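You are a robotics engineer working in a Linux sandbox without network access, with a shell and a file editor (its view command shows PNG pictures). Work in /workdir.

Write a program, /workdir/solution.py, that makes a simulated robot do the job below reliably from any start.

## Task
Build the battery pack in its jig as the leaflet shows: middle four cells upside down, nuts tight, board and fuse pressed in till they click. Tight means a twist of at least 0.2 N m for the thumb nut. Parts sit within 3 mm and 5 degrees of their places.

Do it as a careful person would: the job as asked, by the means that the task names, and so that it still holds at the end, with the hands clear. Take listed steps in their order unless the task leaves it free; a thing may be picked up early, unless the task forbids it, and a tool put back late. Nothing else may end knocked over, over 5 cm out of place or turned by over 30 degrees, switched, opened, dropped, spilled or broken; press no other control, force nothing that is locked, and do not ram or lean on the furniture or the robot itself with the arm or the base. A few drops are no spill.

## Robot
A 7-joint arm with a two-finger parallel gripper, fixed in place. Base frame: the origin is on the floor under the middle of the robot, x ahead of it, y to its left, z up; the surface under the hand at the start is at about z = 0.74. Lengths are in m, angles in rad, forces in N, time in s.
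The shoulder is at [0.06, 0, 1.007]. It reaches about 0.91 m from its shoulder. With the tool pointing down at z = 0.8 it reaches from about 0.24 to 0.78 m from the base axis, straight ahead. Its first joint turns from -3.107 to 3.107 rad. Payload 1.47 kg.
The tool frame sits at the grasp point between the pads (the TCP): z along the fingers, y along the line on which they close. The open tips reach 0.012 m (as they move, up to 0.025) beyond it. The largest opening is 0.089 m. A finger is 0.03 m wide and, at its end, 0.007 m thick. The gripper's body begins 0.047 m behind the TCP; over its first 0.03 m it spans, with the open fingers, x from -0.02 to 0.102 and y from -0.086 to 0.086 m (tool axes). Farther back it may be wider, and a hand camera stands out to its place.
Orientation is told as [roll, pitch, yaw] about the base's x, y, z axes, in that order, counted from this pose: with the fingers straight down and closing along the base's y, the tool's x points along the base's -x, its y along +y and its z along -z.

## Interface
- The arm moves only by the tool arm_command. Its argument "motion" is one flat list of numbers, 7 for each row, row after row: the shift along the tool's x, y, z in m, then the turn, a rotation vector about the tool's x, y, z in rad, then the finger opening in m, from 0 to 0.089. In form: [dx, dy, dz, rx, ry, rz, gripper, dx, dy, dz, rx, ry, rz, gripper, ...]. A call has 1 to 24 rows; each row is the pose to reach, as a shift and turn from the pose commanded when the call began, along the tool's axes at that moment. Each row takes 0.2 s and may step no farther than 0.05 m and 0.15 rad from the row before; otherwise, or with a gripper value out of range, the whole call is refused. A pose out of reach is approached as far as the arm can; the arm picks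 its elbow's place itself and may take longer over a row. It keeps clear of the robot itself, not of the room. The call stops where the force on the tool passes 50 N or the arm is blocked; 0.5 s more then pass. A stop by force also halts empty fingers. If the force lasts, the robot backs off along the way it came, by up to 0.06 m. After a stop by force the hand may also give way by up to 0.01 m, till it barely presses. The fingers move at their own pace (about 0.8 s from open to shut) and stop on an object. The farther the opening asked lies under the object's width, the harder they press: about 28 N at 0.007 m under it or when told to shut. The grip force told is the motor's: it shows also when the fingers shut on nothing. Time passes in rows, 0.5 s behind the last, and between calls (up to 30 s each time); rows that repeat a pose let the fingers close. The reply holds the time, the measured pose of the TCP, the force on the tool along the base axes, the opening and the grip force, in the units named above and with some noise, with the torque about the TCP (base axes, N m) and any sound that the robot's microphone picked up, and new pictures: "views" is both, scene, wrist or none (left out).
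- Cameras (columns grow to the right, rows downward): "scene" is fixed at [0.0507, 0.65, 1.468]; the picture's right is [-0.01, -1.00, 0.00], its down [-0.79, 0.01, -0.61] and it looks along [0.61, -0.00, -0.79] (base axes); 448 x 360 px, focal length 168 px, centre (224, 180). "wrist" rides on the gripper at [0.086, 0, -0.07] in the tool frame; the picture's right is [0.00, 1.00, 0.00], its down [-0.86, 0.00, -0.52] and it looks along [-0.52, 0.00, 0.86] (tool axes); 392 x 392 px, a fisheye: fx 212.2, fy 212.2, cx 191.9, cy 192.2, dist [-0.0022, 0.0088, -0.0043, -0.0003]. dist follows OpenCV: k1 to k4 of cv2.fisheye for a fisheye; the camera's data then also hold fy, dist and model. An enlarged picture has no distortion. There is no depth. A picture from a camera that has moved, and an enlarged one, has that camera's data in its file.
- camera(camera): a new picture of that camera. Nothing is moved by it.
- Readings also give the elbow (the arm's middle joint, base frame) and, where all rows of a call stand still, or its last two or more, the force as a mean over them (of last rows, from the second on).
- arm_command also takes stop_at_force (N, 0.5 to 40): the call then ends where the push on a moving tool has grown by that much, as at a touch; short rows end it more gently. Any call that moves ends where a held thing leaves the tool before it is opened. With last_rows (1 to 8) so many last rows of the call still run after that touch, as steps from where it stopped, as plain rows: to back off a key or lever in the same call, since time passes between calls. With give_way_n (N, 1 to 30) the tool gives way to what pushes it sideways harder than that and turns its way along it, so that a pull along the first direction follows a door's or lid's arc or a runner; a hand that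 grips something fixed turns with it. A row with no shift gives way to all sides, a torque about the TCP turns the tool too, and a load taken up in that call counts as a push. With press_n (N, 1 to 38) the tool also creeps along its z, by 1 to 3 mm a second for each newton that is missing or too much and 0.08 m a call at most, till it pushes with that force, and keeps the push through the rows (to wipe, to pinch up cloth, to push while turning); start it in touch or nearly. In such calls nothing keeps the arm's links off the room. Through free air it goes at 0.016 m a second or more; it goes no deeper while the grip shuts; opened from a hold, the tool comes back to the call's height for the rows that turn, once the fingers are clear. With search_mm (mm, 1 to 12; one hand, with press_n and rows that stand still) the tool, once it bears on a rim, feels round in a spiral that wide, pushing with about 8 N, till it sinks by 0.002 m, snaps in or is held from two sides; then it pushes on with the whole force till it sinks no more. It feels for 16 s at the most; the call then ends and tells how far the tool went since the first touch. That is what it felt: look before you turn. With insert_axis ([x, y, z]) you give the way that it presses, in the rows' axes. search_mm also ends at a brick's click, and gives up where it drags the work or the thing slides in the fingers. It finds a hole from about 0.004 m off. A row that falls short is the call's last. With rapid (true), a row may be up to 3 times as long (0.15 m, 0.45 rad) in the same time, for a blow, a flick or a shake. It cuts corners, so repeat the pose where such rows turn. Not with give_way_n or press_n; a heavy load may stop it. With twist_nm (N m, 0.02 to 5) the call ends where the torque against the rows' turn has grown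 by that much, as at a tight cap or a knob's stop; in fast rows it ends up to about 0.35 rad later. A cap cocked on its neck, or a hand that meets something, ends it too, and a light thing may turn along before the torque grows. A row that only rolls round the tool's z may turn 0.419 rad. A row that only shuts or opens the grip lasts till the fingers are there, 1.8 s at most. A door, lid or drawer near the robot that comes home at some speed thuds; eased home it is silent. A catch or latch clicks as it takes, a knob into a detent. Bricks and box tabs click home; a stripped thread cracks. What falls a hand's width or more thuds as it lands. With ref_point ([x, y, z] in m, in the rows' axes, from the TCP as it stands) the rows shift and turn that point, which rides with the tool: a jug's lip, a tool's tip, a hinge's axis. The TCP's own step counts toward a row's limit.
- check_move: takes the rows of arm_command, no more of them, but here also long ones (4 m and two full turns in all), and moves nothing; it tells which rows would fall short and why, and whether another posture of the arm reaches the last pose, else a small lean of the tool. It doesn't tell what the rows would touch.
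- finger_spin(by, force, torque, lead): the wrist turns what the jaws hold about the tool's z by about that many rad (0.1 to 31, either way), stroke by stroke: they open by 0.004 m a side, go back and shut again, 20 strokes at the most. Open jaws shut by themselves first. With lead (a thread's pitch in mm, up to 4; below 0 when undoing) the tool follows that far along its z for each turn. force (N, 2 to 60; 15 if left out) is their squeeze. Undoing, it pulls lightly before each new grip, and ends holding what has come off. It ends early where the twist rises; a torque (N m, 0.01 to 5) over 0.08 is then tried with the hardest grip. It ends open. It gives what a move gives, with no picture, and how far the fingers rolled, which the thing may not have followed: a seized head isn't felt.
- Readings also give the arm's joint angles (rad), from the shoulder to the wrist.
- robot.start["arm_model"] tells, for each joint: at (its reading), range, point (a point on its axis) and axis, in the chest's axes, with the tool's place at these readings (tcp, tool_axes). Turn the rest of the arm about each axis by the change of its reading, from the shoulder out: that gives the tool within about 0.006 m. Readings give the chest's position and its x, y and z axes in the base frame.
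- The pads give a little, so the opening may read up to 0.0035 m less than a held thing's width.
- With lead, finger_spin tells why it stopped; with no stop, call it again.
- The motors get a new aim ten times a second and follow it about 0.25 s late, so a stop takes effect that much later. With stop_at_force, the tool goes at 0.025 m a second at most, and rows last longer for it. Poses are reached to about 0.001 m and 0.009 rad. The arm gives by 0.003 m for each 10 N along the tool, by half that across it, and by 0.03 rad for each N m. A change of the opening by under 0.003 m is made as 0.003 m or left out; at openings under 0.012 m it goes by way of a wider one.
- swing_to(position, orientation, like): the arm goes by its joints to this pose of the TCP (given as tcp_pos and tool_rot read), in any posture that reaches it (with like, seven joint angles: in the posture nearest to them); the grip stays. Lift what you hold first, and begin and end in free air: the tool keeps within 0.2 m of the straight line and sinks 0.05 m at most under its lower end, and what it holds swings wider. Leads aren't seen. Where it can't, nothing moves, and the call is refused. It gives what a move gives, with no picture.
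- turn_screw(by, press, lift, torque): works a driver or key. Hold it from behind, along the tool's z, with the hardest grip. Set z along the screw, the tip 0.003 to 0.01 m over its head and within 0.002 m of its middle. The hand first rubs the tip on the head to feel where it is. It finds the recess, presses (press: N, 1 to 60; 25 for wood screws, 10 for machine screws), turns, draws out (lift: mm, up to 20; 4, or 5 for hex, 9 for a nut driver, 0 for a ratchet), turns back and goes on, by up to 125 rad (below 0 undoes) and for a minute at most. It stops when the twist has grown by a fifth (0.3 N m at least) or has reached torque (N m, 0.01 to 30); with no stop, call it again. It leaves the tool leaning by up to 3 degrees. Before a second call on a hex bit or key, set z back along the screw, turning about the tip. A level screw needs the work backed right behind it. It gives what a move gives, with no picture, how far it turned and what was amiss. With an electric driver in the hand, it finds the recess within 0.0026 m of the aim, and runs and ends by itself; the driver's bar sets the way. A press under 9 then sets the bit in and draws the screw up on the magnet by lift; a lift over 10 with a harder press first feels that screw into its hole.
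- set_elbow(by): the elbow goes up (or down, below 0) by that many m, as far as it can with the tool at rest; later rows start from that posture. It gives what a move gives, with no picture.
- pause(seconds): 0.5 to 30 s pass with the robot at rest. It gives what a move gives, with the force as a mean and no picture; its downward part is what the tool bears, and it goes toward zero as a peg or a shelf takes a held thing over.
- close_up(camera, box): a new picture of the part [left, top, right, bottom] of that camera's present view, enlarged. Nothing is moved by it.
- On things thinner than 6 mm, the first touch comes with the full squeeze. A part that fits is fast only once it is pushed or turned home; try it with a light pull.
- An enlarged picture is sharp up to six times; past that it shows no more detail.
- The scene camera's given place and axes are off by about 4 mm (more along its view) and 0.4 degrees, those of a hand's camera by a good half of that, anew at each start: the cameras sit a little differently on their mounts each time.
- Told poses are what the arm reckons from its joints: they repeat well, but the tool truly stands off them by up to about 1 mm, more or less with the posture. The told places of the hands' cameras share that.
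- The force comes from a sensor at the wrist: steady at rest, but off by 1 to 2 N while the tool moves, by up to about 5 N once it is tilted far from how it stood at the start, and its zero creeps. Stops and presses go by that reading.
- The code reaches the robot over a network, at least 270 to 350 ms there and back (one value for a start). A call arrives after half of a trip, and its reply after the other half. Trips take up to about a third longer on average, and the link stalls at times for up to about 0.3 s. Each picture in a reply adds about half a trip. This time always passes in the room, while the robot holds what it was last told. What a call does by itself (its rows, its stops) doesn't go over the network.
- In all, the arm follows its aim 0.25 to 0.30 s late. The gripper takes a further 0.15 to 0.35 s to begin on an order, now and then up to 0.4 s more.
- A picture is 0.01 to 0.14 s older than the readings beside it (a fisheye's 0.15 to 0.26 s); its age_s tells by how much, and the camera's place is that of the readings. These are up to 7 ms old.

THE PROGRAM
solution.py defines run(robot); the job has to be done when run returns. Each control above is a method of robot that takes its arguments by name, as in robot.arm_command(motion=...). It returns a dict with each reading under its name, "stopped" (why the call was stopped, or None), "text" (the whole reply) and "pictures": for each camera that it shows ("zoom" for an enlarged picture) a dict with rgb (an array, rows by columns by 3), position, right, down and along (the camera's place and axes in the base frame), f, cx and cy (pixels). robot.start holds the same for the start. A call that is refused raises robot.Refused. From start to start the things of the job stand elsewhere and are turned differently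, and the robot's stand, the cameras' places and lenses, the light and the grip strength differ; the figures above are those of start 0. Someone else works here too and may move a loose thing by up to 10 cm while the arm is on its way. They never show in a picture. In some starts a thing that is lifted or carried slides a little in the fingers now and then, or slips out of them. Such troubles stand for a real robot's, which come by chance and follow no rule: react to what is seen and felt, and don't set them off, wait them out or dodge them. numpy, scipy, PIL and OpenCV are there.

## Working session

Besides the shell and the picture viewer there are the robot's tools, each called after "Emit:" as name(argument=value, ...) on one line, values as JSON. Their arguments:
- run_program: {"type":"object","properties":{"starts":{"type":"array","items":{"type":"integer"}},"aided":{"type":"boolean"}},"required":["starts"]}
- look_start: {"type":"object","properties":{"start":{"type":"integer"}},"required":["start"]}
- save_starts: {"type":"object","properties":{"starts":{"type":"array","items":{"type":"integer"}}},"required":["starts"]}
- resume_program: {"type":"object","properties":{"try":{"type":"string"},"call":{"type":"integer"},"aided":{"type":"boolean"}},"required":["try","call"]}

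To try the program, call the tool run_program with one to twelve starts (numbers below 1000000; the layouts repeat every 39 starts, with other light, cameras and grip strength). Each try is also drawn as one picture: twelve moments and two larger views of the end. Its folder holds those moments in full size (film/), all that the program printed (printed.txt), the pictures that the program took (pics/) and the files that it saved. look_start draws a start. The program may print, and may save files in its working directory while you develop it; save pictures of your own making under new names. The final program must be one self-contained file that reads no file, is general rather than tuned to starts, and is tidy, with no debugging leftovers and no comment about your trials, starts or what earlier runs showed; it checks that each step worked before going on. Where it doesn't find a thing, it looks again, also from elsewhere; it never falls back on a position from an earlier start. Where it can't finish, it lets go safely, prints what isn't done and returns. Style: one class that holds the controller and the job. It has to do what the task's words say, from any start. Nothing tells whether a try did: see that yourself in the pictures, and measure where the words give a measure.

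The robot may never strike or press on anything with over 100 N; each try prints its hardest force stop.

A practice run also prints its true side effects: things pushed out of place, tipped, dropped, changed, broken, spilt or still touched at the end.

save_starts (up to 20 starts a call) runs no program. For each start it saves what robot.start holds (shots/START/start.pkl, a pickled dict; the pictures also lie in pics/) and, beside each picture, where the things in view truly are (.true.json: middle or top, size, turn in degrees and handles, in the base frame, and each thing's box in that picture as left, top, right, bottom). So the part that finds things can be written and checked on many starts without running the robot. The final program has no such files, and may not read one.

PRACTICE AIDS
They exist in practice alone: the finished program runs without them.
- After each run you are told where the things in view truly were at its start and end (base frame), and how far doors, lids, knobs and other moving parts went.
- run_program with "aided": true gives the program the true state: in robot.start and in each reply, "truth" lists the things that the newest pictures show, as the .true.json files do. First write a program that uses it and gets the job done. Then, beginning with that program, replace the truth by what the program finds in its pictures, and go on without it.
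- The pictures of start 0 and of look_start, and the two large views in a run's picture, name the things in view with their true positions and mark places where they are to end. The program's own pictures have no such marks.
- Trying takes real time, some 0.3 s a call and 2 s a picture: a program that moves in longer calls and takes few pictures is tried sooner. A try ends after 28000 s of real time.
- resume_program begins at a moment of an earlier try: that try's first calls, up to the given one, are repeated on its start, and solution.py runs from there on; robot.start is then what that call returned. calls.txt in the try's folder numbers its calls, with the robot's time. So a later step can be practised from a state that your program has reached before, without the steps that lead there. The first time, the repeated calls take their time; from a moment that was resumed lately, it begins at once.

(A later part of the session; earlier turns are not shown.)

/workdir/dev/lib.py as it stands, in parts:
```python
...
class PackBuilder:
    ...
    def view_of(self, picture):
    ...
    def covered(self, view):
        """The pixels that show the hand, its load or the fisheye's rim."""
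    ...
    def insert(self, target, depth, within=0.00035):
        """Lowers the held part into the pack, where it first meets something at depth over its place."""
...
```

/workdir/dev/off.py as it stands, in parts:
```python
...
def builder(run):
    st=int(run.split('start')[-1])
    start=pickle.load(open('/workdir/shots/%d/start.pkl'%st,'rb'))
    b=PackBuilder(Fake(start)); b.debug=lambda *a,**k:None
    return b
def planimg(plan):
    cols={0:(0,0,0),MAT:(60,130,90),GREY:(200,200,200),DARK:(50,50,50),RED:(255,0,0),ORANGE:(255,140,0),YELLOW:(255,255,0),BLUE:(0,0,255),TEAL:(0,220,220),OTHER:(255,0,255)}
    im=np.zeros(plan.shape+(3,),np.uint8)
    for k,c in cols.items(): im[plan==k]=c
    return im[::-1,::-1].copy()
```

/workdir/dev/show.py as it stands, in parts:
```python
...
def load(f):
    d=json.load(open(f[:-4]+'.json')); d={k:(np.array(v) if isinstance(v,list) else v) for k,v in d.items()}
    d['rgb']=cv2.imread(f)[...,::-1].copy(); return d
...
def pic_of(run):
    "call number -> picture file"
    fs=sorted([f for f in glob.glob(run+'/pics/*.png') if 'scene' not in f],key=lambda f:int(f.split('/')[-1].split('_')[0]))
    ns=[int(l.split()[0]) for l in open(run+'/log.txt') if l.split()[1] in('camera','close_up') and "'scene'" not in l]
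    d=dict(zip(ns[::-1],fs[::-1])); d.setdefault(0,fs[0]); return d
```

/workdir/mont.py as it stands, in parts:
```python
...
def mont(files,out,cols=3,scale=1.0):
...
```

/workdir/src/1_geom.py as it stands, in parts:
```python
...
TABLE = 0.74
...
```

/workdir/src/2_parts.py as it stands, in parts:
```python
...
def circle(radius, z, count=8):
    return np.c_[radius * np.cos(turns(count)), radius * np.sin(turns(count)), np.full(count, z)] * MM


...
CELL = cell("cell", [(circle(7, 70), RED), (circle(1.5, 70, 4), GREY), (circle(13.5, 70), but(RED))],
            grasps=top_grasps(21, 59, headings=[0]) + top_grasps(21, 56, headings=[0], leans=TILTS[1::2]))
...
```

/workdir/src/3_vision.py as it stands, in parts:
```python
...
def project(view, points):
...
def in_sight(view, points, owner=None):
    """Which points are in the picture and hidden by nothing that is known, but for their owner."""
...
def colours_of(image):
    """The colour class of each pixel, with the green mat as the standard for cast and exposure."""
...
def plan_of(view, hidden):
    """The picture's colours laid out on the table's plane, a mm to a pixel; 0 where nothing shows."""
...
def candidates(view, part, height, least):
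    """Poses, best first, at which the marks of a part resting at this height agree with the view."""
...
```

```bash
cd /workdir && cat src/5_see.py
```

```text
    # ------------------------------------------------------------ looking

    def view_of(self, picture):
        self.tool = camera_pose(picture) @ inv(self.mount)
        if self.held:
            self.held.pose = self.tool @ inv(self.grasp.tool)
        view = make_view(picture, camera_pose(picture) @ self.mount_error)
        view.blockers = [(None, self.tool, hand_solids(self.gap))]
        view.blockers += [(thing, thing.pose, thing.part.solids) for thing in self.things]
        return view

    def close_up(self, points):
        """An enlarged view of the place of these points."""
        pixels = project(make_view(self.lens, self.tool @ self.mount @ self.mount_error), points)
        size = len(self.lens["rgb"])
        half = np.clip(np.ptp(pixels, axis=0).max() / 2 + 10, size / 12, size / 2 - 30)
        middle = np.clip((pixels.min(0) + pixels.max(0)) / 2, half, size - half)
        reply = self.robot.close_up(camera="wrist", box=[int(v) for v in (*middle - half, *middle + half)])
        return self.view_of(reply["pictures"]["zoom"])

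    def viewpoint(self, target, heading, tilt, distance):
        """The tool's pose at which the camera looks at a point from this far."""
        tool = tool_pose(0, 0, 0, heading, tilt)
        return pose(*(target - apply(tool @ self.mount, [0, 0, distance]))) @ tool

    def covered(self, view):
        """The pixels that show the hand, its load or the fisheye's rim."""
        size = len(view.image)
        steps = np.arange(1.5, size, 4)
        pixels, eye = np.stack(np.meshgrid(steps, steps), -1), view.camera[:3, 3]
        far = apply(view.camera, 0.5 * rays(view, pixels))
        mask = norm(pixels - view.centre, axis=-1) > view.f[0]
        for thing, T, solids in view.blockers:
            if thing is None or thing is self.held:
                for solid in solids:
                    mask |= hides(solid, apply(inv(T), eye), apply(inv(T), far))
        mask = cv2.resize(mask.astype(np.uint8), (size, size), interpolation=cv2.INTER_NEAREST)
        return cv2.dilate(mask, np.ones((7, 7), np.uint8)) > 0

    def look(self, picture=None):
        """Takes a picture and brings the map up to date with it."""
        view = self.view_of(picture or self.robot.camera(camera="wrist")["pictures"]["wrist"])
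        view.plan = plan_of(view, self.covered(view))
        seen = np.argwhere(view.plan[::2, ::2] == MAT) * 2 * MM - PLAN_REACH + view.camera[:2, 3]
        self.mat[tuple(np.clip((seen + MAP_REACH) / MAP_STEP, 0, len(self.mat) - 1).astype(int).T)] = True
        view.blockers = [entry for entry in view.blockers if not entry[0] or not self.is_loose(entry[0])]
        for part in SOUGHT:
            if part is not JIG or not self.jig:
                self.update(view, part)
                view.blockers += [(thing, thing.pose, part.solids) for thing in self.loose(part)]
        return view

    def is_loose(self, thing):
        return not thing.in_pack and thing is not self.held

    def loose(self, part):
        return [thing for thing in self.things if thing.part is part and self.is_loose(thing)]

    def add(self, part, T, score=1.0):
        self.things.append(SimpleNamespace(part=part, pose=T, score=score, in_pack=False))
        return self.things[-1]

    def forget(self, thing):
        self.things = [other for other in self.things if other is not thing]

    def update(self, view, part):
        """Moves, adds and drops the map's things of one kind by what a view shows."""
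        found = []
        for score, T in candidates(view, part, TABLE + 0.018 * (part is LID), 0.45):
            T = self.grounded(view, part, T)
            if in_sight(view, apply(T, part.marks[0][0]) + [0, 0, 0.002]).mean() > 0.6:
                found.append((score, T))
        middle, size = part.corners.mean(0), np.ptp(part.corners, axis=0)[:2].max()
        for thing in self.loose(part):
            away = [norm(apply(T, middle) - apply(thing.pose, middle)) for _, T in found]
            if away and min(away) < max(0.012, 0.15 * size):
                score, T = found.pop(int(np.argmin(away)))
                if score > 0.75 and (score > thing.score or min(away) > 0.005):
                    thing.pose, thing.score = self.refined(view, thing, T), score
            elif self.in_plain_sight(view, thing):
                self.forget(thing)
                print('   gone', part.name, thing.pose[:3, 3].round(3))  #DBG
        for score, T in found:
            if score > 0.75 and not any(kind is part and apart(T, at) < 0.01 for kind, at in self.ghosts):
                thing = self.add(part, T, score)
                thing.pose = self.refined(view, thing, T)
                print('   new', part.name, round(score, 2), thing.pose[:3, 3].round(3), round(np.degrees(yaw_of(thing.pose))))  #DBG
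                if part is LID and not self.loose(REST):
                    self.add(REST, thing.pose)

    def refined(self, view, thing, T):
        return fit([view], thing, T, ON_SURFACE, 0.005)[0] if len(thing.part.skin) > 100 else T

    def in_plain_sight(self, view, thing):
        points = apply(thing.pose, np.vstack([points for points, _ in thing.part.marks]))
        way = points - view.camera[:3, 3]
        steep = norm(way[:, :2], axis=1) < -way[:, 2] * 1.1
        shown = on_plan(view, points[:, 0] + 1j * points[:, 1], points[:, 2]) > 0
        return (in_sight(view, points + [0, 0, 0.002], thing) & steep & shown).mean() > 0.95

    def grounded(self, view, part, T):
        """A pose on the table, moved along the line of sight onto what the thing lies on."""
        if part in FIXED or part is LID:
            return T
        eye, seen = view.camera[:3, 3], apply(T, part.marks[0][0]).mean(0)
        for carrier in [thing for kind in (LID, UPPER, TRAY, REST) if kind is not part for thing in self.loose(kind)]:
            middle, half, _ = carrier.part.solids[0]
            height = carrier.pose[2, 3] + middle[2] + half[2] - TABLE
            shift = (eye - seen) / (eye - seen)[2] * (0.004 if carrier.part is TRAY and part is CELL else height)
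            if (np.abs(apply(inv(carrier.pose), seen + shift) - middle)[:2] < half[:2]).all():
                return pose(*shift) @ T
        return T

    def measure(self, thing):
        """Measures a loose thing in a close-up. Tells whether it is what the map takes it for."""
        part, T = thing.part, thing.pose
        view, guesses = self.close_up(apply(T, part.corners)), [T]
        if part is SHORT_STRIP:
            guesses.append(T @ CROSSWISE)
        if part is LID:
            way = view.camera[:3, 3] - T[:3, 3]
            guesses = [pose(*way / way[2] * (TABLE + height - T[2, 3])) @ T for height in (0.018, 0)]
        T, share = max((fit([view], thing, guess, ON_SURFACE) for guess in guesses), key=lambda result: result[1])
        if share < 0.7:
            tilted, more = fit([view], thing, T, ANYHOW)
            T, share = (tilted, more) if more > share + 0.15 else (T, share)
        self.debug('measure', view, thing, T, share)  #DBG
        thing.pose, thing.score = T, 2.0
        return share > 0.45

    def check_hold(self):
        """Looks at the held thing and corrects where it is taken to sit in the fingers."""
        view = self.close_up(apply(self.held.pose, self.held.part.corners))
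        pinch = self.tool @ pose(z=tip_of(self.gap) - 0.006)
        slacks = ([0.0005, 0.0003, 0.0005, 0.003, 0.006, 0.004], [0.003, 0.0005, 0.004, 0.03, 0.1, 0.01])
        T, share = fit([view], self.held, self.held.pose, slacks[0], 0.002, pinch)
        for slide, turn in product((0, 0.005), (0, 8, -8)) if share < 0.75 else ():
            guess = raised(pinch @ pitch(turn) @ inv(pinch) @ self.held.pose, -slide)
            slipped, more = fit([view], self.held, guess, slacks[1], 0.004, pinch)
            T, share = (slipped, more) if more > share + 0.05 else (T, share)
        self.debug('hold', view, self.held, T, share, pinch)  #DBG
        self.held.pose, self.grasp = T, SimpleNamespace(tool=inv(T) @ self.tool, width=self.grasp.width)
        return share > 0.4

    def sits(self, thing, target):
        """Whether a close-up shows a thing at its place in the pack."""
        view = self.close_up(apply(target, thing.part.corners))
        T, share = fit([view], thing, target, IN_PLACE, 0.0015)
        self.debug('sits', view, thing, T, share)  #DBG
        return share > 0.5 and norm(T[:3, 3] - target[:3, 3]) < 0.002

    def survey(self, wide=False):
        """Looks over the table from a fan of places; wide, also from others, near and far."""
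        shoulder = self.arm.points[0, :2]
        out = (self.jig or self.loose(JIG)[0]).pose[:2, 3] - shoulder
        fan = [(turn, 0.52, 1.02, 20) for turn in (40, 20, 0, -20, -40)]
        if wide:
            fan = [(turn, radius, 0.98, tilt) for radius, tilt, turns_ in (
                (0.56, 20, range(-60, 61, 20)), (0.34, 0, range(70, -71, -28))) for turn in turns_]
        if wrap(self.joints[0] - np.arctan2(out[1], out[0])) < 0:
            fan.reverse()
        for turn, radius, height, tilt in fan:
            azimuth = np.arctan2(out[1], out[0]) + np.radians(turn)
            tool = tool_pose(*shoulder + radius * np.array([np.cos(azimuth), np.sin(azimuth)]), height, azimuth, tilt)
            self.look_from(tool)

    def look_from(self, tool):
        if self.reaches(tool) and self.is_clear([tool], 0.025):
            with suppress(RuntimeError):
                self.travel(tool)
            self.look()

    def find_jig(self):
        """Looks for the jig, first where the mat shows, then farther and farther round."""
        self.look(self.lens)
        shoulder, searched = self.arm.points[0, :2], False
        for turn in (0, -20, 20, 0, -45, 45, -80, 80):
            known = [thing.pose[:2, 3] for thing in self.loose(JIG)] or np.argwhere(self.mat) * MAP_STEP - MAP_REACH
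            out = (np.mean(known, 0) if len(known) else self.tool[:2, 3]) - shoulder
            azimuth = np.arctan2(out[1], out[0]) + np.radians(turn if searched or not self.loose(JIG) else 0)
            searched = bool(self.loose(JIG))
            self.look_from(tool_pose(*shoulder + 0.44 * np.array([np.cos(azimuth), np.sin(azimuth)]), 1.05, azimuth, 26))
            if self.loose(JIG) and self.loose(LEAFLET):
                return
        if not self.loose(JIG):
            raise RuntimeError("the jig isn't to be seen")

    def calibrate(self):
        """Measures the jig from several sides, and with it how the camera sits on its mount."""
        jig = max(self.loose(JIG), key=lambda thing: thing.score)
        middle, views = apply(jig.pose, [0, 0, 0.03]), []
        out = middle[:2] - self.arm.points[0, :2]
        self.mount_error = np.eye(4)
        for turn, tilt in ((-2.7, 0), (-1.6, 0), (0, 30), (0, -12), (1.6, 0), (2.7, 0)):
            tool = self.viewpoint(middle, np.arctan2(out[1], out[0]) + turn, tilt, 0.25)
            if self.reaches(tool) and self.is_clear([tool], 0.02):
                self.travel(tool)
                views.append(self.close_up(apply(jig.pose, grid((-112, 112), (-28, 28), [26]))))
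        T, error, share = fit_mount(views, jig)
        for view in views[2:3]: self.debug('jig', view, jig, T, share)  #DBG
        if len(views) < 3 or share < 0.4:
            raise RuntimeError("the jig couldn't be measured")
        self.things = [thing for thing in self.things if thing.part is not JIG or thing is jig]
        self.jig, self.mount_error, jig.pose, jig.in_pack = jig, error, T, True
```

```bash
cd /workdir && cat src/6_job.py src/9_dev.py; cat mk.py build.sh ov.py dev/ed.py dev/off.py
```

```text
    # ------------------------------------------------------------ handling

    def find(self, *parts):
        """The loose things of these kinds, the surest first; looks round for them if none is known."""
        for search in range(4):
            known = [thing for part in parts for thing in self.loose(part)]
            if known:
                return sorted(known, key=lambda thing: -thing.score)
            if search == 2:
                self.ghosts = []
            if search < 3:
                self.grip(OPEN)
                self.survey(wide=search > 0)
        raise RuntimeError(f"no {parts[0].name} is to be seen")

    def confirm(self, thing):
        """Makes sure from where the hand is that a thing lies where the map has it, and measures it."""
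        self.look()
        if not any(other is thing for other in self.things):
            raise RuntimeError(f"the {thing.part.name} isn't where it was")
        if not self.measure(thing):
            self.forget(thing)
            self.ghosts.append((thing.part, thing.pose))
            raise RuntimeError(f"what looked like a {thing.part.name} is none")

    def take(self, thing, grasps):
        """Picks a thing up. Tells whether there was room for one of these grasps."""
        for looks in range(5):
            way = next(self.ways_to_take(thing, grasps), None)
            if way is None:
                return False
            thing.pose, grasp, spare = way
            tool = thing.pose @ grasp.tool
            if looks and apart(self.aim, tool) < 0.015 and angle_between(self.aim, tool) < 0.3:
                break
            self.opening = max(self.opening, 0.05)
            self.travel(raised(tool, HOVER))
            self.confirm(thing)
        else:
            raise RuntimeError(f"the {thing.part.name} doesn't stay put")
        self.opening = grasp.width + spare
        self.follow(self.line(self.aim, raised(tool, HOVER), 0.03) + self.line(raised(tool, HOVER), raised(tool, 0.03), 0.008))
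        if self.feel(tool) > 0.002:
            self.move(raised(self.aim, HOVER))
            raise RuntimeError(f"the fingers met something on their way down to the {thing.part.name}")
        self.grip(grasp.width - 0.008)
        if not -0.0045 < self.gap - grasp.width < 0.003:
            self.grip(grasp.width + spare)
            self.move(raised(self.aim, HOVER))
            raise RuntimeError(f"the fingers didn't close on the {thing.part.name}")
        seen = untwist(inv(self.tool) @ thing.pose @ grasp.tool)
        centred = grasp.tool @ twist(-seen * [1, 0, 1, 0, 1, 0])
        self.held, self.grasp = thing, SimpleNamespace(tool=centred, width=grasp.width)
        self.move(raised(self.aim, 0.025), 0.008)
        self.rise()
        return True

    def let_go(self, spare=0.01):
        """Opens the fingers a little and draws them up off the thing."""
        thing, self.held = self.held, None
        self.grip(self.grasp.width + spare)
        self.move(raised(self.aim, 0.02), 0.01)
        return thing

    def set_down(self, part, then):
        """Sets the held thing on a free spot of the mat as this part, so that a grasp of then fits it."""
        size = norm(apply(part.rest, part.corners)[:, :2], axis=1).max()
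        self.check_hold()
        for _ in range(3):
            T = next(self.places_for(part, then, size), None)
            if T is None:
                raise RuntimeError(f"there is no free spot for the {part.name}")
            if apart(self.aim, T @ self.grasp.tool) < 0.005 and angle_between(self.aim, T @ self.grasp.tool) < 0.05:
                break
            self.travel(raised(T @ self.grasp.tool, HOVER))
            self.look()
            self.check_hold()
            if self.has_room(T @ self.grasp.tool, self.grasp.width, 0.01) and self.room(apply(raised(T, 0.01), part.skin)) > 0.009:
                break
        tool = T @ self.grasp.tool
        self.move(raised(tool, 0.015))
        self.feel(raised(tool, -0.002), 3, 0.001)
        thing = self.let_go()
        thing.part, thing.pose = part, T
        return thing

    def places_for(self, part, then, size):
        for spot in self.free_spots(size + 0.012):
            poses = [pose(*spot, TABLE, yaw) @ part.rest for yaw in turns(12)]
            for T in sorted(poses, key=lambda T: angle_between(T @ self.grasp.tool, self.aim)):
                grasps = [(raised(T, 0.002), self.grasp)] + [(T, grasp) for grasp in then[:1]]
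                if all(self.reaches(at @ grasp.tool) and self.has_room(at @ grasp.tool, grasp.width, SPARE + 0.01)
                       for at, grasp in grasps):
                    yield T

    def fetch(self, thing, grasps):
        """Takes a thing with one of these grasps; where none fits, it first moves it to a free spot."""
        if self.take(thing, grasps):
            return
        if not self.take(thing, thing.part.rough + thing.part.grasps):
            self.inspect(thing)
            raise RuntimeError(f"there is no room to take the {thing.part.name}")
        self.set_down(thing.part, grasps)
        self.inspect(thing)
        if not self.take(thing, grasps):
            raise RuntimeError(f"there is no room to take the {thing.part.name}")

    def inspect(self, thing):
        """Goes to look at a thing from above. Of a lying cell, it also finds the plus end."""
        middle = apply(thing.pose, thing.part.corners.mean(0))
        axis = np.arctan2(thing.pose[1, 2], thing.pose[0, 2])
        headings = axis + (turns(2) if thing.part is LYING_CELL else turns(8))
        tools = [self.viewpoint(middle, heading, tilt, 0.22) for tilt in (-10, 5, 20, 35) for heading in headings]
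        tools = [tool for tool in tools if self.reaches(tool) and self.is_clear([tool], 0.015)]
        if not tools:
            raise RuntimeError(f"the {thing.part.name} can't be looked at")
        self.opening = max(self.opening, 0.05)
        self.travel(tools[0])
        self.confirm(thing)
        if thing.part is LYING_CELL:
            view = self.close_up(apply(thing.pose, thing.part.corners))
            if apply(inv(thing.pose), view.camera[:3, 3])[2] < 0.035:
                thing.pose = thing.pose @ pose(yaw=np.pi) @ UPSIDE_DOWN
            if not shows(view, apply(thing.pose, circle(7, 70, 16)), RED):
                thing.pose = thing.pose @ pose(yaw=np.pi) @ UPSIDE_DOWN
            self.debug('polarity', view, thing, thing.pose, 1)  #DBG

    def seat(self, x, y, z, yaw=0.0):
        return self.jig.pose @ pose(x * MM, y * MM, z * MM, yaw)

    def way_in(self, target):
        """The pose of the held part in the pack, and how far over it the fingers have to let go."""
        ways = []
        for T in self.equals(self.held.part, target):
            tool = T @ self.grasp.tool
            if self.reaches(tool):
                drop = next((drop for drop in np.arange(0, 0.02, MM)
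                             if self.has_room(raised(tool, drop), self.grasp.width, 0.006)), None)
                if drop is not None:
                    ways.append((drop + 0.001 * abs(posture(self.arm, tool)[6]), len(ways), T, drop))
        if not ways:
            raise RuntimeError(f"there is no way to put the {self.held.part.name} in")
        return min(ways)[2:]

    def insert(self, target, depth, within=0.00035):
        """Lowers the held part into the pack, where it first meets something at depth over its place."""
        self.check_hold()
        target, drop = self.way_in(target)
        for attempt in range(3):
            self.travel(raised(target @ self.grasp.tool, depth + 0.008))
            if not self.check_hold():
                raise RuntimeError(f"the {self.held.part.name} doesn't sit in the fingers as it should")
            over = raised(target @ self.grasp.tool, depth + 0.008)
            self.move(over)
            self.settle(over, within)
            short = self.feel(raised(self.aim, drop - depth - 0.008))
            print('   insert', self.held.part.name, 'drop', drop, 'short', round(short, 4))  #DBG
            if short > 0.008:
                self.search()
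                short = self.held.pose[2, 3] - target[2, 3] - drop
                print('   searched', round(short, 4))  #DBG
            if short < 0.008:
                return target
            self.move(raised(self.aim, depth + 0.008 - drop - short), 0.008)
        raise RuntimeError(f"the {self.held.part.name} doesn't go in")

    def search(self, force=8):
        self.follow([self.aim] * 5, press_n=force, search_mm=4, insert_axis=(-self.aim[2, :3]).tolist())
        self.aim = self.tool

    def leave(self, target):
        """Lets go of a part in the pack and checks that it sits at its place."""
        thing = self.let_go(0.006)
        thing.pose, thing.in_pack = target, True
        self.opening = max(self.opening, 0.05)
        self.move(raised(self.aim, 0.04))
        return self.sits(thing, target)

    # ------------------------------------------------------------ the steps

    def get_ready(self):
        self.find_jig()
        self.survey()
        self.calibrate()

    def next_cell(self, grasps):
        """A cell to go on with: one that lies, else one that stands outside the tray, else any."""
        cells = self.find(CELL, LYING_CELL)
        cells.sort(key=lambda cell: (cell.part is CELL, cell.pose[2, 3] > TABLE + 0.002, apart(cell.pose, self.jig.pose)))
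        return next((cell for cell in cells if cell.part is LYING_CELL or any(self.ways_to_take(cell, grasps))), cells[0])

    def set_cell(self, x, y):
        turned = abs(x) < 25
        cell = self.next_cell(PLUS_END if turned else CELL.grasps)
        if cell.part is CELL and turned:
            self.fetch(cell, PLUS_END)
            self.set_down(LYING_CELL, MINUS_END)
        if cell.part is LYING_CELL:
            self.inspect(cell)
            self.fetch(cell, MINUS_END if turned else PLUS_END)
        else:
            self.fetch(cell, CELL.grasps)
        target = self.insert(self.seat(x, y, 5) @ (UPSIDE_DOWN if turned else np.eye(4)), 0.07, 0.001)
        self.leave(target)

    def set_part(self, part, x, z, depth):
        self.fetch(self.find(part)[0], part.grasps)
        self.leave(self.insert(self.seat(x, 0, z), depth))

    def steps(self):
        return [("finding the jig and the parts", self.get_ready),
                *[(f"cell {k + 1}", self.set_cell, x, y) for k, (x, y) in enumerate(POCKETS)],
                ("upper cell holder", self.set_part, UPPER, 0, 62.8, 0.031),
                ("long strip", self.set_part, LONG_STRIP, -25, 72, 0.006),
                ("short strip", self.set_part, SHORT_STRIP, 50, 72, 0.006),
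                ("lid", self.set_part, LID, 0, 76.8, 0.017)]

    def recover(self):
        if self.held:
            self.rise()
            self.set_down(self.held.part, [])
        self.rise()
        self.grip(OPEN)
        self.look()

    def build(self, steps):
        for name, step, *arguments in steps:
            for attempt in range(5):
                try:
                    if attempt:
                        self.recover()
                    step(*arguments)
                    break
                except RuntimeError as trouble:
                    print(f"{name}: {trouble}")
            else:
                print("Not done:", name)
                return False
        return True


def run(robot):
    builder = PackBuilder(robot)
    builder.build(builder.steps())


# ================================================================ DEV HARNESS
import pickle, base64, zlib, time, traceback
np.set_printoptions(suppress=True, linewidth=200, precision=4)
RESUME = None
LAST = None
HOOK = None
PARTS = {p.name: p for p in SOUGHT}


class Proxy:
    def __init__(s, robot, n=0):
        s.r, s.n, s.t, s.truth = robot, n, 0, None
        s.start, s.Refused = robot.start, robot.Refused
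        s.log = open('log.txt', 'w')

    def __getattr__(s, name):
        def f(**kw):
            try:
                r = getattr(s.r, name)(**kw)
            except s.Refused as e:
                print('  REFUSED', s.n, name, str(e)[:200]); raise
            s.n += 1
            s.t = r.get('t', s.t)
            if r.get('truth') and r.get('pictures'): s.truth = r['truth']
            o = {k: v for k, v in kw.items() if k != 'motion'}
            if 'motion' in kw: o['rows'] = len(kw['motion']) // 7; o['last'] = np.round(kw['motion'][-7:], 4).tolist()
            if name == 'swing_to': o = {k: np.round(v, 3).tolist() for k, v in o.items()}
            keys = {k: v for k, v in r.items() if k not in ('text', 'pictures', 'truth', 'elbow', 'chest position', 'chest axes', 'ft_torque') and not k.startswith('joints allow') and v is not None}
            s.log.write(f'{s.n} {name} {o} -> {keys}\n'); s.log.flush()
            extra = {k: (v[:75] if k == 'stopped' else v) for k, v in keys.items() if not k.startswith('stopped in') and k not in ('t', 'tcp_pos', 'tool_rot', 'contact_force', 'finger_gap', 'gripper_force', 'joint angles', 'mean force')}
            if extra and 'tcp_pos' in r: print(f'  [{s.n}] {name}', r['tcp_pos'], 'F', r['contact_force'], 'gap', r['finger_gap'], str(extra)[:330])
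            return r
        return f


def debug(self, tag, view, thing, T, share, frame=None):
    P = self.robot
    d = untwist(inv(frame if frame is not None else pose(*thing.pose[:3, 3])) @ T @ inv(thing.pose) @ (frame if frame is not None else pose(*thing.pose[:3, 3])))
    msg = f'  [{P.n}] {tag} {thing.part.name} share {share:.2f} change {(d[:3] * 1000).round(1)} {np.degrees(d[3:]).round(1)}'
    mid = apply(T, thing.part.corners.mean(0))
    msg += f' at {mid.round(4)}'
    truth = P.truth['things'] if isinstance(P.truth, dict) else P.truth
    if truth:
        best = min(truth, key=lambda t: norm(np.array(t.get('centre', [9, 9, 9])) - mid))
        e = mid - best.get('centre', [9, 9, 9])
        if norm(e) < 0.03: msg += f" | vs {best['name'][:12]} {(e * 1000).round(1)} tilt {best.get('tilt')}"
    print(msg)
    im = cv2.resize((view.image[..., ::-1] * 255).astype(np.uint8), None, fx=2, fy=2, interpolation=cv2.INTER_CUBIC)
    local, normals, found = trace(view, thing, T, 0.0005)
    if len(local):
        miss = misses(view, T, local, normals)[0]
        for (u, v), ok in zip(project(view, apply(T, local)), found & (np.abs(miss) < 0.6 + view.f[0] / 1000)):
            cv2.circle(im, (int(u * 2 + 1), int(v * 2 + 1)), 1, (255, 0, 255) if ok else (0, 255, 255), -1)
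    cv2.imwrite(f'd{P.n:04d}_{tag}_{len(glob_(P.n, tag))}.jpg', im)
    pickle.dump(dict(camera=view.camera, part=thing.part.name, T=T, before=thing.pose, tool=self.tool, gap=self.gap, n=P.n, tag=tag,
                     things=[(t.part.name, t.pose, t is thing) for t in self.things]), FITS); FITS.flush()


def glob_(n, tag):
    import glob
    return glob.glob(f'd{n:04d}_{tag}_*.jpg')


PackBuilder.debug = debug


def save(b, k):
    st = {a: v for a, v in vars(b).items() if a not in ('robot', 'things', 'jig', 'held', 'ghosts')}
    st['things'] = [dict(vars(t), part=t.part.name) for t in b.things]
    st['jig'] = next((i for i, t in enumerate(b.things) if t is b.jig), None)
    st['held'] = next((i for i, t in enumerate(b.things) if t is b.held), None)
    st['ghosts'] = [(p.name, T) for p, T in b.ghosts]
    st['lens'] = dict(b.lens, rgb=np.zeros_like(b.lens['rgb']))
    open(f'state{k:02d}.bin', 'wb').write(zlib.compress(pickle.dumps((k, b.robot.n, st))))


def run(robot):
    global FITS
    FITS = open('fits.pkl', 'wb')
    first = 0
    if RESUME:
        first, n, st = pickle.loads(zlib.decompress(base64.b64decode(RESUME)))
        b = PackBuilder.__new__(PackBuilder)
        vars(b).update(st)
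        b.robot = Proxy(robot, n)
        b.things = [SimpleNamespace(**dict(t, part=PARTS[t['part']])) for t in st['things']]
        b.jig, b.held = (None if st[a] is None else b.things[st[a]] for a in ('jig', 'held'))
        b.ghosts = [(PARTS[p], T) for p, T in st['ghosts']]
    else:
        b = PackBuilder(Proxy(robot))
    if HOOK:
        return HOOK(b)
    steps = b.steps()
    for k in range(first, len(steps) if LAST is None else LAST + 1):
        save(b, k)
        print(f'== step {k} {steps[k][0]} call {b.robot.n} t {b.robot.t} cpu {time.process_time():.0f}')
        if not b.build(steps[k:k + 1]):
            break
    else:
        save(b, k + 1)
    print(f'== end call {b.robot.n} t {b.robot.t} cpu {time.process_time():.0f}')
    for t in b.things:
        if not t.in_pack: print('   map', t.part.name, round(t.score, 2), t.pose[:3, 3].round(3), round(np.degrees(yaw_of(t.pose)))) if LAST == 0 and (t.part is not CELL or t.pose[2, 3] < 0.742) else 0
    print('   cells', len(b.loose(CELL)))
#!/usr/bin/env python3
"mk.py [--from RUN STEP] [--last K] [--hook FILE] : dev build"
import sys,glob,base64,pickle,zlib,subprocess
a=sys.argv[1:]
lib=''.join(open(f).read() for f in sorted(glob.glob('/workdir/src/[1-6]_*.py')))
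open('/workdir/dev/lib.py','w').write(lib)
s=lib+open('/workdir/src/9_dev.py').read()
if '--from' in a:
    i=a.index('--from'); run=glob.glob('/workdir/runs/%03d_*'%int(a[i+1]))[0]
    raw=open('%s/state%02d.bin'%(run,int(a[i+2])),'rb').read()
    print('resume',run.split('/')[-1],'call',pickle.loads(zlib.decompress(raw))[1])
    s=s.replace('RESUME = None','RESUME = %r'%base64.b64encode(raw))
if '--last' in a: s=s.replace('LAST = None','LAST = %d'%int(a[a.index('--last')+1]))
if '--hook' in a: s+='\n'+open(a[a.index('--hook')+1]).read()+'\nHOOK = hook\n'
open('/workdir/solution.py','w').write(s); compile(s,'solution.py','exec'); print('ok',len(s.splitlines()))
#!/bin/bash
# ./build.sh [final|lib]
cd /workdir
case "$1" in
 final) cat src/[1-6]_*.py | grep -v '#DBG' > solution.py ;;
 lib) cat src/[1-6]_*.py > dev/lib.py ;;
 *) cat src/[1-6]_*.py src/9_dev.py > solution.py; cat src/[1-6]_*.py > dev/lib.py ;;
esac
python3 -m py_compile solution.py && wc -l solution.py
#!/usr/bin/env python3
"ov.py RUN cols scale n... : overlays (dNNNN) or pictures (pNNN) by call number"
import sys,glob,cv2; sys.path.insert(0,'/workdir/dev')
from show import grid
from show import pic_of
run=glob.glob('/workdir/runs/%03d_*'%int(sys.argv[1]))[0]; fs=[]
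for a in sys.argv[4:]:
    if a[0]=='p': fs+=[pic_of(run)[int(a[1:])]]
    elif a.isdigit(): fs+=sorted(glob.glob('%s/d%04d_*.jpg'%(run,int(a))))
    else: fs+=sorted(glob.glob('%s/d*_%s_*.jpg'%(run,a)))
ims=[cv2.resize(cv2.imread(f),(784,784),interpolation=cv2.INTER_CUBIC)[...,::-1] for f in fs]
grid(ims,'/workdir/pics/a.png',int(sys.argv[2]),float(sys.argv[3]),[f.split('/')[-1][:-4] for f in fs])
def ed(path,*pairs):
    p='/workdir/src/'+path; s=open(p).read()
    for a,b in zip(pairs[::2],pairs[1::2]):
        assert s.count(a)==1,(path,s.count(a),a[:80])
        s=s.replace(a,b)
    open(p,'w').write(s)
def rep(path,start,end,new):
    "replace from start up to (not including) end"
    p='/workdir/src/'+path; s=open(p).read()
    assert s.count(start)==1,(path,s.count(start),start)
    a=s.index(start); b=s.index(end,a+1) if end else len(s)
    open(p,'w').write(s[:a]+new+s[b:])
import sys,pickle,time,glob,re; sys.path.insert(0,'/workdir/dev')
import lib
from lib import *
from show import grid as mont, load, pic_of
np.set_printoptions(suppress=True,linewidth=200,precision=3)
def rundir(n): return glob.glob('/workdir/runs/%03d_*'%n)[0]
class Fake:
    Refused=KeyError
    def __init__(s,start): s.start=start
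def builder(run):
    st=int(run.split('start')[-1])
    start=pickle.load(open('/workdir/shots/%d/start.pkl'%st,'rb'))
    b=PackBuilder(Fake(start)); b.debug=lambda *a,**k:None
    return b
def planimg(plan):
    cols={0:(0,0,0),MAT:(60,130,90),GREY:(200,200,200),DARK:(50,50,50),RED:(255,0,0),ORANGE:(255,140,0),YELLOW:(255,255,0),BLUE:(0,0,255),TEAL:(0,220,220),OTHER:(255,0,255)}
    im=np.zeros(plan.shape+(3,),np.uint8)
    for k,c in cols.items(): im[plan==k]=c
    return im[::-1,::-1].copy()
```

```bash
cd /workdir && ls runs; cat dev/show.py; ls runs/008_start1 runs/008_start1/pics | head -80; cat runs/008_start1/printed.txt | head -120
```

```text
002_start1
003_start0
004_start0
005_start0
006_start0
007_start0
008_start1
008_start2
008_start3
008_start4
import sys,pickle,cv2,numpy as np
def grid(ims,out,cols,scale=1.0,labels=None):
    ims=[cv2.resize(np.ascontiguousarray(i[...,::-1]) if i.ndim==3 else cv2.cvtColor(i,cv2.COLOR_GRAY2BGR),None,fx=scale,fy=scale,interpolation=cv2.INTER_CUBIC if scale>1 else cv2.INTER_AREA) for i in ims]
    H=max(i.shape[0] for i in ims);W=max(i.shape[1] for i in ims)
    M=np.zeros(((len(ims)+cols-1)//cols*H,cols*W,3),np.uint8)
    for k,i in enumerate(ims):
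        if labels: cv2.putText(i,str(labels[k]),(3,14),0,0.5,(255,0,255),1)
        M[k//cols*H:k//cols*H+i.shape[0],k%cols*W:k%cols*W+i.shape[1]]=i
    cv2.imwrite(out,M)
if __name__=='__main__':
    L=pickle.load(open(sys.argv[1]+'/log.pkl','rb'))
    sel=sys.argv[4:]
    idx=[i for i,e in enumerate(L) if e['tag'] in sel or str(i) in sel or sel==['all']]
    grid([L[i]['pic']['rgb'] for i in idx],'/workdir/pics/a.png',int(sys.argv[2]),float(sys.argv[3]),[f"{i} {L[i]['tag']}" for i in idx])
import json,glob
def load(f):
    d=json.load(open(f[:-4]+'.json')); d={k:(np.array(v) if isinstance(v,list) else v) for k,v in d.items()}
    d['rgb']=cv2.imread(f)[...,::-1].copy(); return d
def loadrun(run): return [load(f) for f in sorted(glob.glob(run+'/pics/*.png'))]

def pic_of(run):
    "call number -> picture file"
    fs=sorted([f for f in glob.glob(run+'/pics/*.png') if 'scene' not in f],key=lambda f:int(f.split('/')[-1].split('_')[0]))
    ns=[int(l.split()[0]) for l in open(run+'/log.txt') if l.split()[1] in('camera','close_up') and "'scene'" not in l]
    d=dict(zip(ns[::-1],fs[::-1])); d.setdefault(0,fs[0]); return d
runs/008_start1:
calls.txt
d0028_jig_0.jpg
film
film.png
fits.pkl
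log.txt
pics
printed.txt
solution.py
state00.bin
state01.bin

runs/008_start1/pics:
000_scene.json
000_scene.png
000_wrist.json
000_wrist.png
002_wrist.json
002_wrist.png
005_wrist.json
005_wrist.png
007_wrist.json
007_wrist.png
010_wrist.json
010_wrist.png
012_wrist.json
012_wrist.png
015_wrist.json
015_wrist.png
017_wrist.json
017_wrist.png
020_wrist.json
020_wrist.png
023_zoom.json
023_zoom.png
025_zoom.json
025_zoom.png
028_zoom.json
028_zoom.png
030_zoom.json
030_zoom.png
033_zoom.json
033_zoom.png
035_zoom.json
035_zoom.png
== step 0 finding the jig and the parts call 0 t 0 cpu 0
   new cell 1.0 [0.199 0.435 0.74 ] 0
   new cell 1.0 [0.229 0.405 0.74 ] 0
   new cell 1.0 [0.229 0.465 0.74 ] 0
   new cell 1.0 [0.259 0.436 0.74 ] 0
   new cell 1.0 [0.288 0.466 0.74 ] 0
   new upper cell holder 0.8 [0.527 0.012 0.74 ] -46
   new clamp lid 0.86 [0.573 0.176 0.758] 137
   new lying cell 0.88 [0.285 0.591 0.75 ] 83
   new long copper strip 1.0 [0.401 0.245 0.74 ] 110
   new short copper strip 1.0 [0.488 0.405 0.74 ] 10
   new thumb nut 1.0 [0.148 0.399 0.74 ] 0
   new thumb nut 1.0 [0.242 0.274 0.74 ] 0
   new fuse 0.78 [0.658 0.38  0.742] 112
   new fuse 0.78 [0.385 0.447 0.742] 165
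   new leaflet 1.0 [0.637 0.378 0.74 ] -53
   new tray 0.95 [0.209 0.487 0.74 ] 136
   gone cell [0.229 0.465 0.74 ]
   new lying cell 1.0 [0.2   0.643 0.75 ] 123
   new fuse 0.78 [0.313 0.417 0.742] -15
   gone cell [0.229 0.405 0.74 ]
   gone cell [0.259 0.436 0.74 ]
   gone cell [0.288 0.466 0.74 ]
   gone fuse [0.385 0.447 0.742]
   new fuse 1.0 [ 0.659 -0.003  0.742] -135
   new jig 0.8 [0.43  0.348 0.748] -45
   new cell 1.0 [0.198 0.497 0.744] 0
   new cell 1.0 [0.229 0.408 0.744] 0
   new cell 1.0 [0.229 0.468 0.744] 0
   new cell 1.0 [0.257 0.498 0.744] 0
   new cell 1.0 [0.259 0.439 0.744] 0
   new cell 1.0 [0.289 0.469 0.744] 0
   gone lying cell [0.285 0.591 0.75 ]
   new cell 1.0 [0.138 0.495 0.744] 0
   new cell 1.0 [0.168 0.466 0.744] 0
   new cell 1.0 [0.187 0.661 0.74 ] 0
   new cell 1.0 [0.227 0.526 0.744] 0
   new cell 1.0 [0.289 0.605 0.74 ] 0
   gone cell [0.198 0.497 0.744]
   gone cell [0.229 0.468 0.744]
   gone cell [0.168 0.466 0.744]
   gone cell [0.227 0.526 0.744]
   gone cell [0.289 0.605 0.74 ]
   new circuit board 1.0 [0.839 0.136 0.74 ] 85
mount [ 2.34  2.19 -0.71  3.79 -0.95 -1.32] own [0.21 0.19 0.17 0.15 0.13 0.12]
  [28] jig jig share 0.71 change [ 1.4 -2.   0.2] [0.  0.  0.1] at [0.4312 0.3461 0.7907]
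== end call 28 t 48.3 cpu 8
   map cell 1.0 [0.199 0.435 0.74 ] 0
   map upper cell holder 1.0 [0.525 0.013 0.74 ] -48
   map clamp lid 1.0 [0.584 0.17  0.758] 137
   map lid rest 1.0 [0.573 0.176 0.758] 137
   map long copper strip 1.0 [0.402 0.25  0.74 ] 110
   map short copper strip 1.0 [0.487 0.41  0.74 ] 11
   map thumb nut 1.0 [0.149 0.404 0.74 ] 0
   map thumb nut 1.0 [0.242 0.279 0.74 ] 0
   map fuse 0.78 [0.658 0.38  0.742] 112
   map leaflet 1.0 [0.638 0.377 0.74 ] -53
   map tray 0.75 [0.207 0.487 0.74 ] 137
   map lying cell 1.0 [0.2   0.643 0.75 ] 123
   map fuse 0.78 [0.313 0.417 0.742] -15
   map fuse 1.0 [ 0.659 -0.003  0.742] -135
   map cell 1.0 [0.187 0.661 0.74 ] 0
   map circuit board 1.0 [0.839 0.136 0.74 ] 85
   cells 7
```

```bash
cd /workdir && cat runs/008_start1/calls.txt | cut -c1-200 | head -50; python3 -c "
import json
d=json.load(open('shots/1/pics/000_scene.true.json'))
print(type(d)); 
for t in (d if isinstance(d,list) else d['things']): print(str(t)[:300])
"
```

```text
1 4.2 s swing_to
2 4.5 s camera
3 7.8 s swing_to
4 8.1 s camera
5 11.6 s swing_to
6 11.9 s camera
7 14.5 s swing_to
8 14.8 s camera
9 17.0 s swing_to
10 17.3 s camera
11 20.7 s swing_to
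12 21.0 s camera
13 23.6 s swing_to
14 23.9 s camera
15 27.1 s swing_to
16 27.4 s camera
17 33.3 s swing_to
18 33.6 s close_up
19 36.1 s swing_to
20 36.4 s close_up
21 39.4 s swing_to
22 39.7 s close_up
23 42.3 s swing_to
24 42.6 s close_up
25 45.5 s swing_to
26 45.8 s close_up
27 48.3 s swing_to
28 48.6 s close_up
<class 'dict'>
{'name': 'round cell', 'centre': [0.14, 0.494, 0.779], 'size': [0.021, 0.021, 0.07], 'yaw': -114.0, 'tilt': 0, 'foot_top_z': [0.744, 0.814], 'box': [178, 171, 182, 182]}
{'name': 'round cell', 'centre': [0.17, 0.465, 0.779], 'size': [0.021, 0.021, 0.07], 'yaw': -67.0, 'tilt': 0, 'foot_top_z': [0.744, 0.814], 'box': [183, 174, 188, 184]}
{'name': 'round cell', 'centre': [0.201, 0.436, 0.779], 'size': [0.021, 0.021, 0.07], 'yaw': -20.0, 'tilt': 0, 'foot_top_z': [0.744, 0.814], 'box': [189, 176, 194, 186]}
{'name': 'round cell', 'centre': [0.231, 0.407, 0.779], 'size': [0.021, 0.021, 0.07], 'yaw': -113.0, 'tilt': 0, 'foot_top_z': [0.744, 0.814], 'box': [195, 178, 200, 189]}
{'name': 'round cell', 'centre': [0.189, 0.66, 0.775], 'size': [0.021, 0.021, 0.07], 'yaw': 169.0, 'tilt': 0, 'foot_top_z': [0.74, 0.81], 'box': [187, 159, 191, 171]}
{'name': 'round cell', 'centre': [0.199, 0.495, 0.779], 'size': [0.021, 0.021, 0.07], 'yaw': -19.0, 'tilt': 0, 'foot_top_z': [0.744, 0.814]}
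{'name': 'round cell', 'centre': [0.23, 0.466, 0.779], 'size': [0.021, 0.021, 0.07], 'yaw': -112.0, 'tilt': 0, 'foot_top_z': [0.744, 0.814]}
{'name': 'round cell', 'centre': [0.26, 0.437, 0.779], 'size': [0.021, 0.021, 0.07], 'yaw': -65.0, 'tilt': 0, 'foot_top_z': [0.744, 0.814], 'box': [201, 175, 205, 185]}
{'name': 'round cell', 'centre': [0.29, 0.604, 0.775], 'size': [0.021, 0.021, 0.07], 'yaw': 8.0, 'tilt': 0, 'foot_top_z': [0.74, 0.81], 'box': [204, 162, 208, 174]}
{'name': 'round cell', 'centre': [0.228, 0.525, 0.779], 'size': [0.021, 0.021, 0.07], 'yaw': -111.0, 'tilt': 0, 'foot_top_z': [0.744, 0.814]}
{'name': 'round cell', 'centre': [0.259, 0.496, 0.779], 'size': [0.021, 0.021, 0.07], 'yaw': -64.0, 'tilt': 0, 'foot_top_z': [0.744, 0.814]}
{'name': 'round cell', 'centre': [0.289, 0.467, 0.779], 'size': [0.021, 0.021, 0.07], 'yaw': -17.0, 'tilt': 0, 'foot_top_z': [0.744, 0.814], 'box': [206, 172, 210, 182]}
{'name': 'upper cell holder', 'centre': [0.525, 0.014, 0.747], 'size': [0.224, 0.056, 0.014], 'yaw': -48.0, 'tilt': 0, 'foot_top_z': [0.74, 0.754], 'box': [252, 221, 315, 261]}
{'name': 'long copper strip', 'centre': [0.403, 0.248, 0.75], 'size': [0.096, 0.048, 0.02], 'yaw': 110.0, 'tilt': 0, 'foot_top_z': [0.74, 0.76], 'box': [227, 200, 247, 213]}
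{'name': 'short copper strip', 'centre': [0.489, 0.408, 0.75], 'size': [0.046, 0.048, 0.02], 'yaw': -78.0, 'tilt': 0, 'foot_top_z': [0.74, 0.76], 'box': [241, 184, 252, 189]}
{'name': 'clamp lid', 'centre': [0.588, 0.163, 0.76], 'size': [0.224, 0.056, 0.005], 'yaw': -44.0, 'tilt': 0, 'foot_top_z': [0.758, 0.763], 'box': [257, 199, 311, 224]}
```

```bash
cd /workdir && python3 - <<'E'
import re
for f in ('mk.py','ov.py'):
    s=open(f).read()
    s=s.replace("glob.glob('/workdir/runs/%03d_*'%int(a[i+1]))[0]","rundir(a[i+1])").replace("glob.glob('/workdir/runs/%03d_*'%int(sys.argv[1]))[0]","rundir(sys.argv[1])")
    s=s.replace("a=sys.argv[1:]\n","sys.path.insert(0,'/workdir/dev')\nfrom show import rundir\na=sys.argv[1:]\n").replace("from show import pic_of","from show import pic_of,rundir")
    open(f,'w').write(s)
open('dev/show.py','a').write('''

def rundir(n):
    "8 or '8.1' -> run folder"
    a=str(n).split('.')
    return sorted(glob.glob('/workdir/runs/%03d_start%s'%(int(a[0]),a[1] if len(a)>1 else '*')))[0]
''')
s=open('dev/off.py').read()
s=s.replace("def rundir(n): return glob.glob('/workdir/runs/%03d_*'%n)[0]\n","from show import rundir\n")
open('dev/off.py','w').write(s)
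E
./ov.py 8.1 4 0.5 p0 p2 p4 p6 p8 p10 p12 p14
```

```text
(no output)
```

View /workdir/pics/a.png

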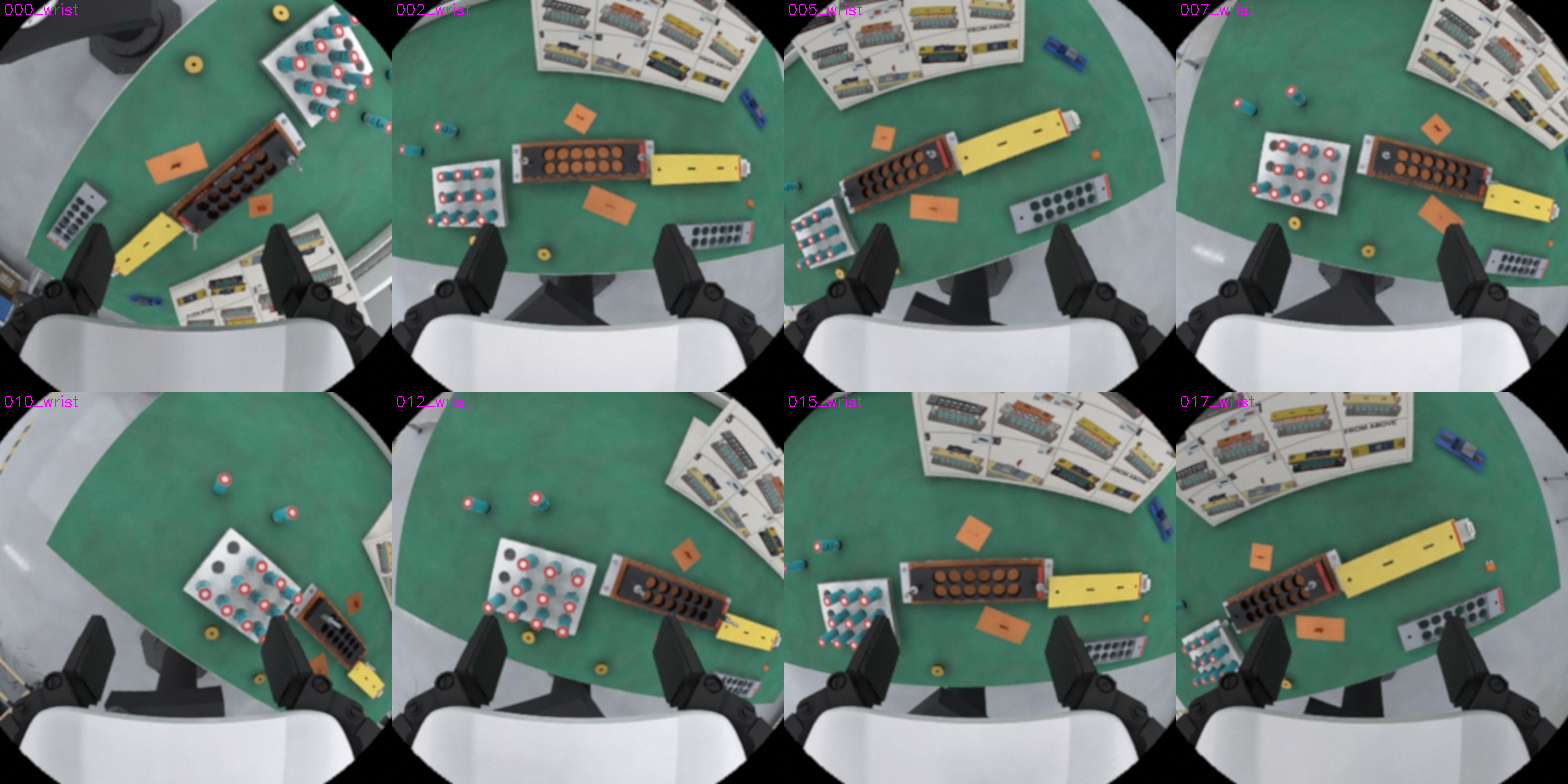

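```bash
cd /workdir && ./build.sh lib >/dev/null && cat > dev/truth.py <<'E'
import json,glob,numpy as np
def truth(st):
    out=[]
    for f in sorted(glob.glob('/workdir/shots/%d/pics/*.true.json'%st)):
        d=json.load(open(f))
        for t in d['things']:
            if 'centre' in t and not any(o['name']==t['name'] and np.linalg.norm(np.array(o['centre'])-t['centre'])<0.003 for o in out): out.append(t)
    return out
E
cat > dev/t1.py <<'E'
from off import *
from truth import truth
for st in (1,2,3,4):
    print(st,[ (t['name'][:9],t['centre'],t['yaw']) for t in truth(st) if 'round' not in t['name']])
rows=[]
for st in (1,2,3,4):
    run=rundir('8.%d'%st); b=builder(run); P=pic_of(run)
    for n,f in sorted(P.items()):
        if 'zoom' in f: continue
        view=b.view_of(load(f)); view.plan=plan_of(view,b.covered(view))
        C=candidates(view,CELL,TABLE+0.002,0.05)
        for t in truth(st):
            if t['name']!='round cell': continue
            top=np.array(t['centre'])+[0,0,0.035]
            pts=top+circle(13.5,0)
            if not in_sight(view,pts).all(): continue
            way=top-view.camera[:3,3]
            sc=max([s for s,T in C if norm(T[:2,3]-top[:2])<0.012],default=0)
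            rows.append((st,n,norm(way),np.degrees(np.arctan2(norm(way[:2]),-way[2])),sc))
rows=np.array(rows)
for lo in np.arange(0.15,0.6,0.05):
    print('%.2f'%lo,end=' ')
    for a in (0,15,30,45):
        r=rows[(rows[:,2]>lo)&(rows[:,2]<lo+0.05)&(rows[:,3]>a)&(rows[:,3]<a+15)]
        print('| %2d n%2d min %.2f med %.2f'%(a,len(r),r[:,4].min(),np.median(r[:,4])) if len(r) else '|'+' '*25,end=' ')
    print()
E
cd dev && python3 t1.py
```

```text
1 [('upper cel', [0.525, 0.014, 0.747], -48.0), ('long copp', [0.403, 0.248, 0.75], 110.0), ('short cop', [0.489, 0.408, 0.75], -78.0), ('clamp lid', [0.588, 0.163, 0.76], -44.0)]
2 [('upper cel', [0.482, 0.062, 0.747], -30.0), ('long copp', [0.256, 0.298, 0.75], 121.0), ('short cop', [0.395, 0.484, 0.75], 51.0), ('clamp lid', [0.53, 0.177, 0.76], -45.0)]
3 [('upper cel', [0.577, 0.045, 0.747], -58.0), ('long copp', [0.317, 0.363, 0.75], -52.0), ('short cop', [0.638, 0.287, 0.75], -106.0), ('clamp lid', [0.618, 0.171, 0.76], -53.0)]
4 [('upper cel', [0.588, 0.082, 0.747], -43.0), ('long copp', [0.454, 0.324, 0.75], -111.0), ('short cop', [0.651, 0.247, 0.75], 81.0), ('clamp lid', [0.762, 0.125, 0.76], -36.0)]
0.15 |                          |                          |                          |                          
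0.20 |                          |                          |                          |                          
0.25 |                          | 15 n 1 min 1.00 med 1.00 |                          |                          
0.30 |  0 n24 min 0.75 med 1.00 | 15 n52 min 0.28 med 1.00 | 30 n 6 min 0.50 med 1.00 |                          
0.35 |                          | 15 n49 min 0.00 med 1.00 | 30 n52 min 0.00 med 0.75 | 45 n 2 min 0.50 med 0.75 
0.40 |                          |                          | 30 n62 min 0.00 med 0.50 | 45 n14 min 0.00 med 0.49 
0.45 |                          |                          | 30 n23 min 0.00 med 0.28 | 45 n20 min 0.00 med 0.33 
0.50 |                          |                          | 30 n 7 min 0.28 med 0.33 | 45 n18 min 0.00 med 0.24 
0.55 |                          |                          |                          | 45 n 5 min 0.00 med 0.00 
```

```bash
cd /workdir/dev && cat > t2.py <<'E'
from off import *
from truth import truth
ims=[]
for st,ns in ((1,(2,8,10)),(2,(2,8,10)),(3,(8,10,12)),(4,(2,8,10))):
    run=rundir('8.%d'%st); b=builder(run); P=pic_of(run)
    c=np.mean([t['centre'] for t in truth(st) if t['name']=='round cell'],0)
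    ns=[n for n in sorted(P) if 'zoom' not in P[n]]
    vs=[]
    for n in ns:
        view=b.view_of(load(P[n]))
        if in_sight(view,c+circle(50,35)).all(): vs.append((norm(view.camera[:3,3]-c),n,view))
    vs.sort(key=lambda v:v[0])
    for d,n,view in (vs[0],vs[len(vs)//2],vs[-1]):
        u,v=project(view,c).astype(int)
        u,v=np.clip((u,v),60,392-60)
        crop=view.image[v-60:v+60,u-60:u+60]
        big=cv2.resize(view.image,None,fx=2,fy=2,interpolation=cv2.INTER_CUBIC).clip(0,1)
        col=planimg(colours_of(big))[::-1,::-1][2*v-120:2*v+120,2*u-120:2*u+120]
        ims+= [(cv2.resize(crop,None,fx=2,fy=2,interpolation=cv2.INTER_CUBIC).clip(0,1)*255).astype(np.uint8),col]
mont(ims,'/workdir/pics/a.png',6,1.1)
E
python3 t2.py
```

```text
(no output)
```

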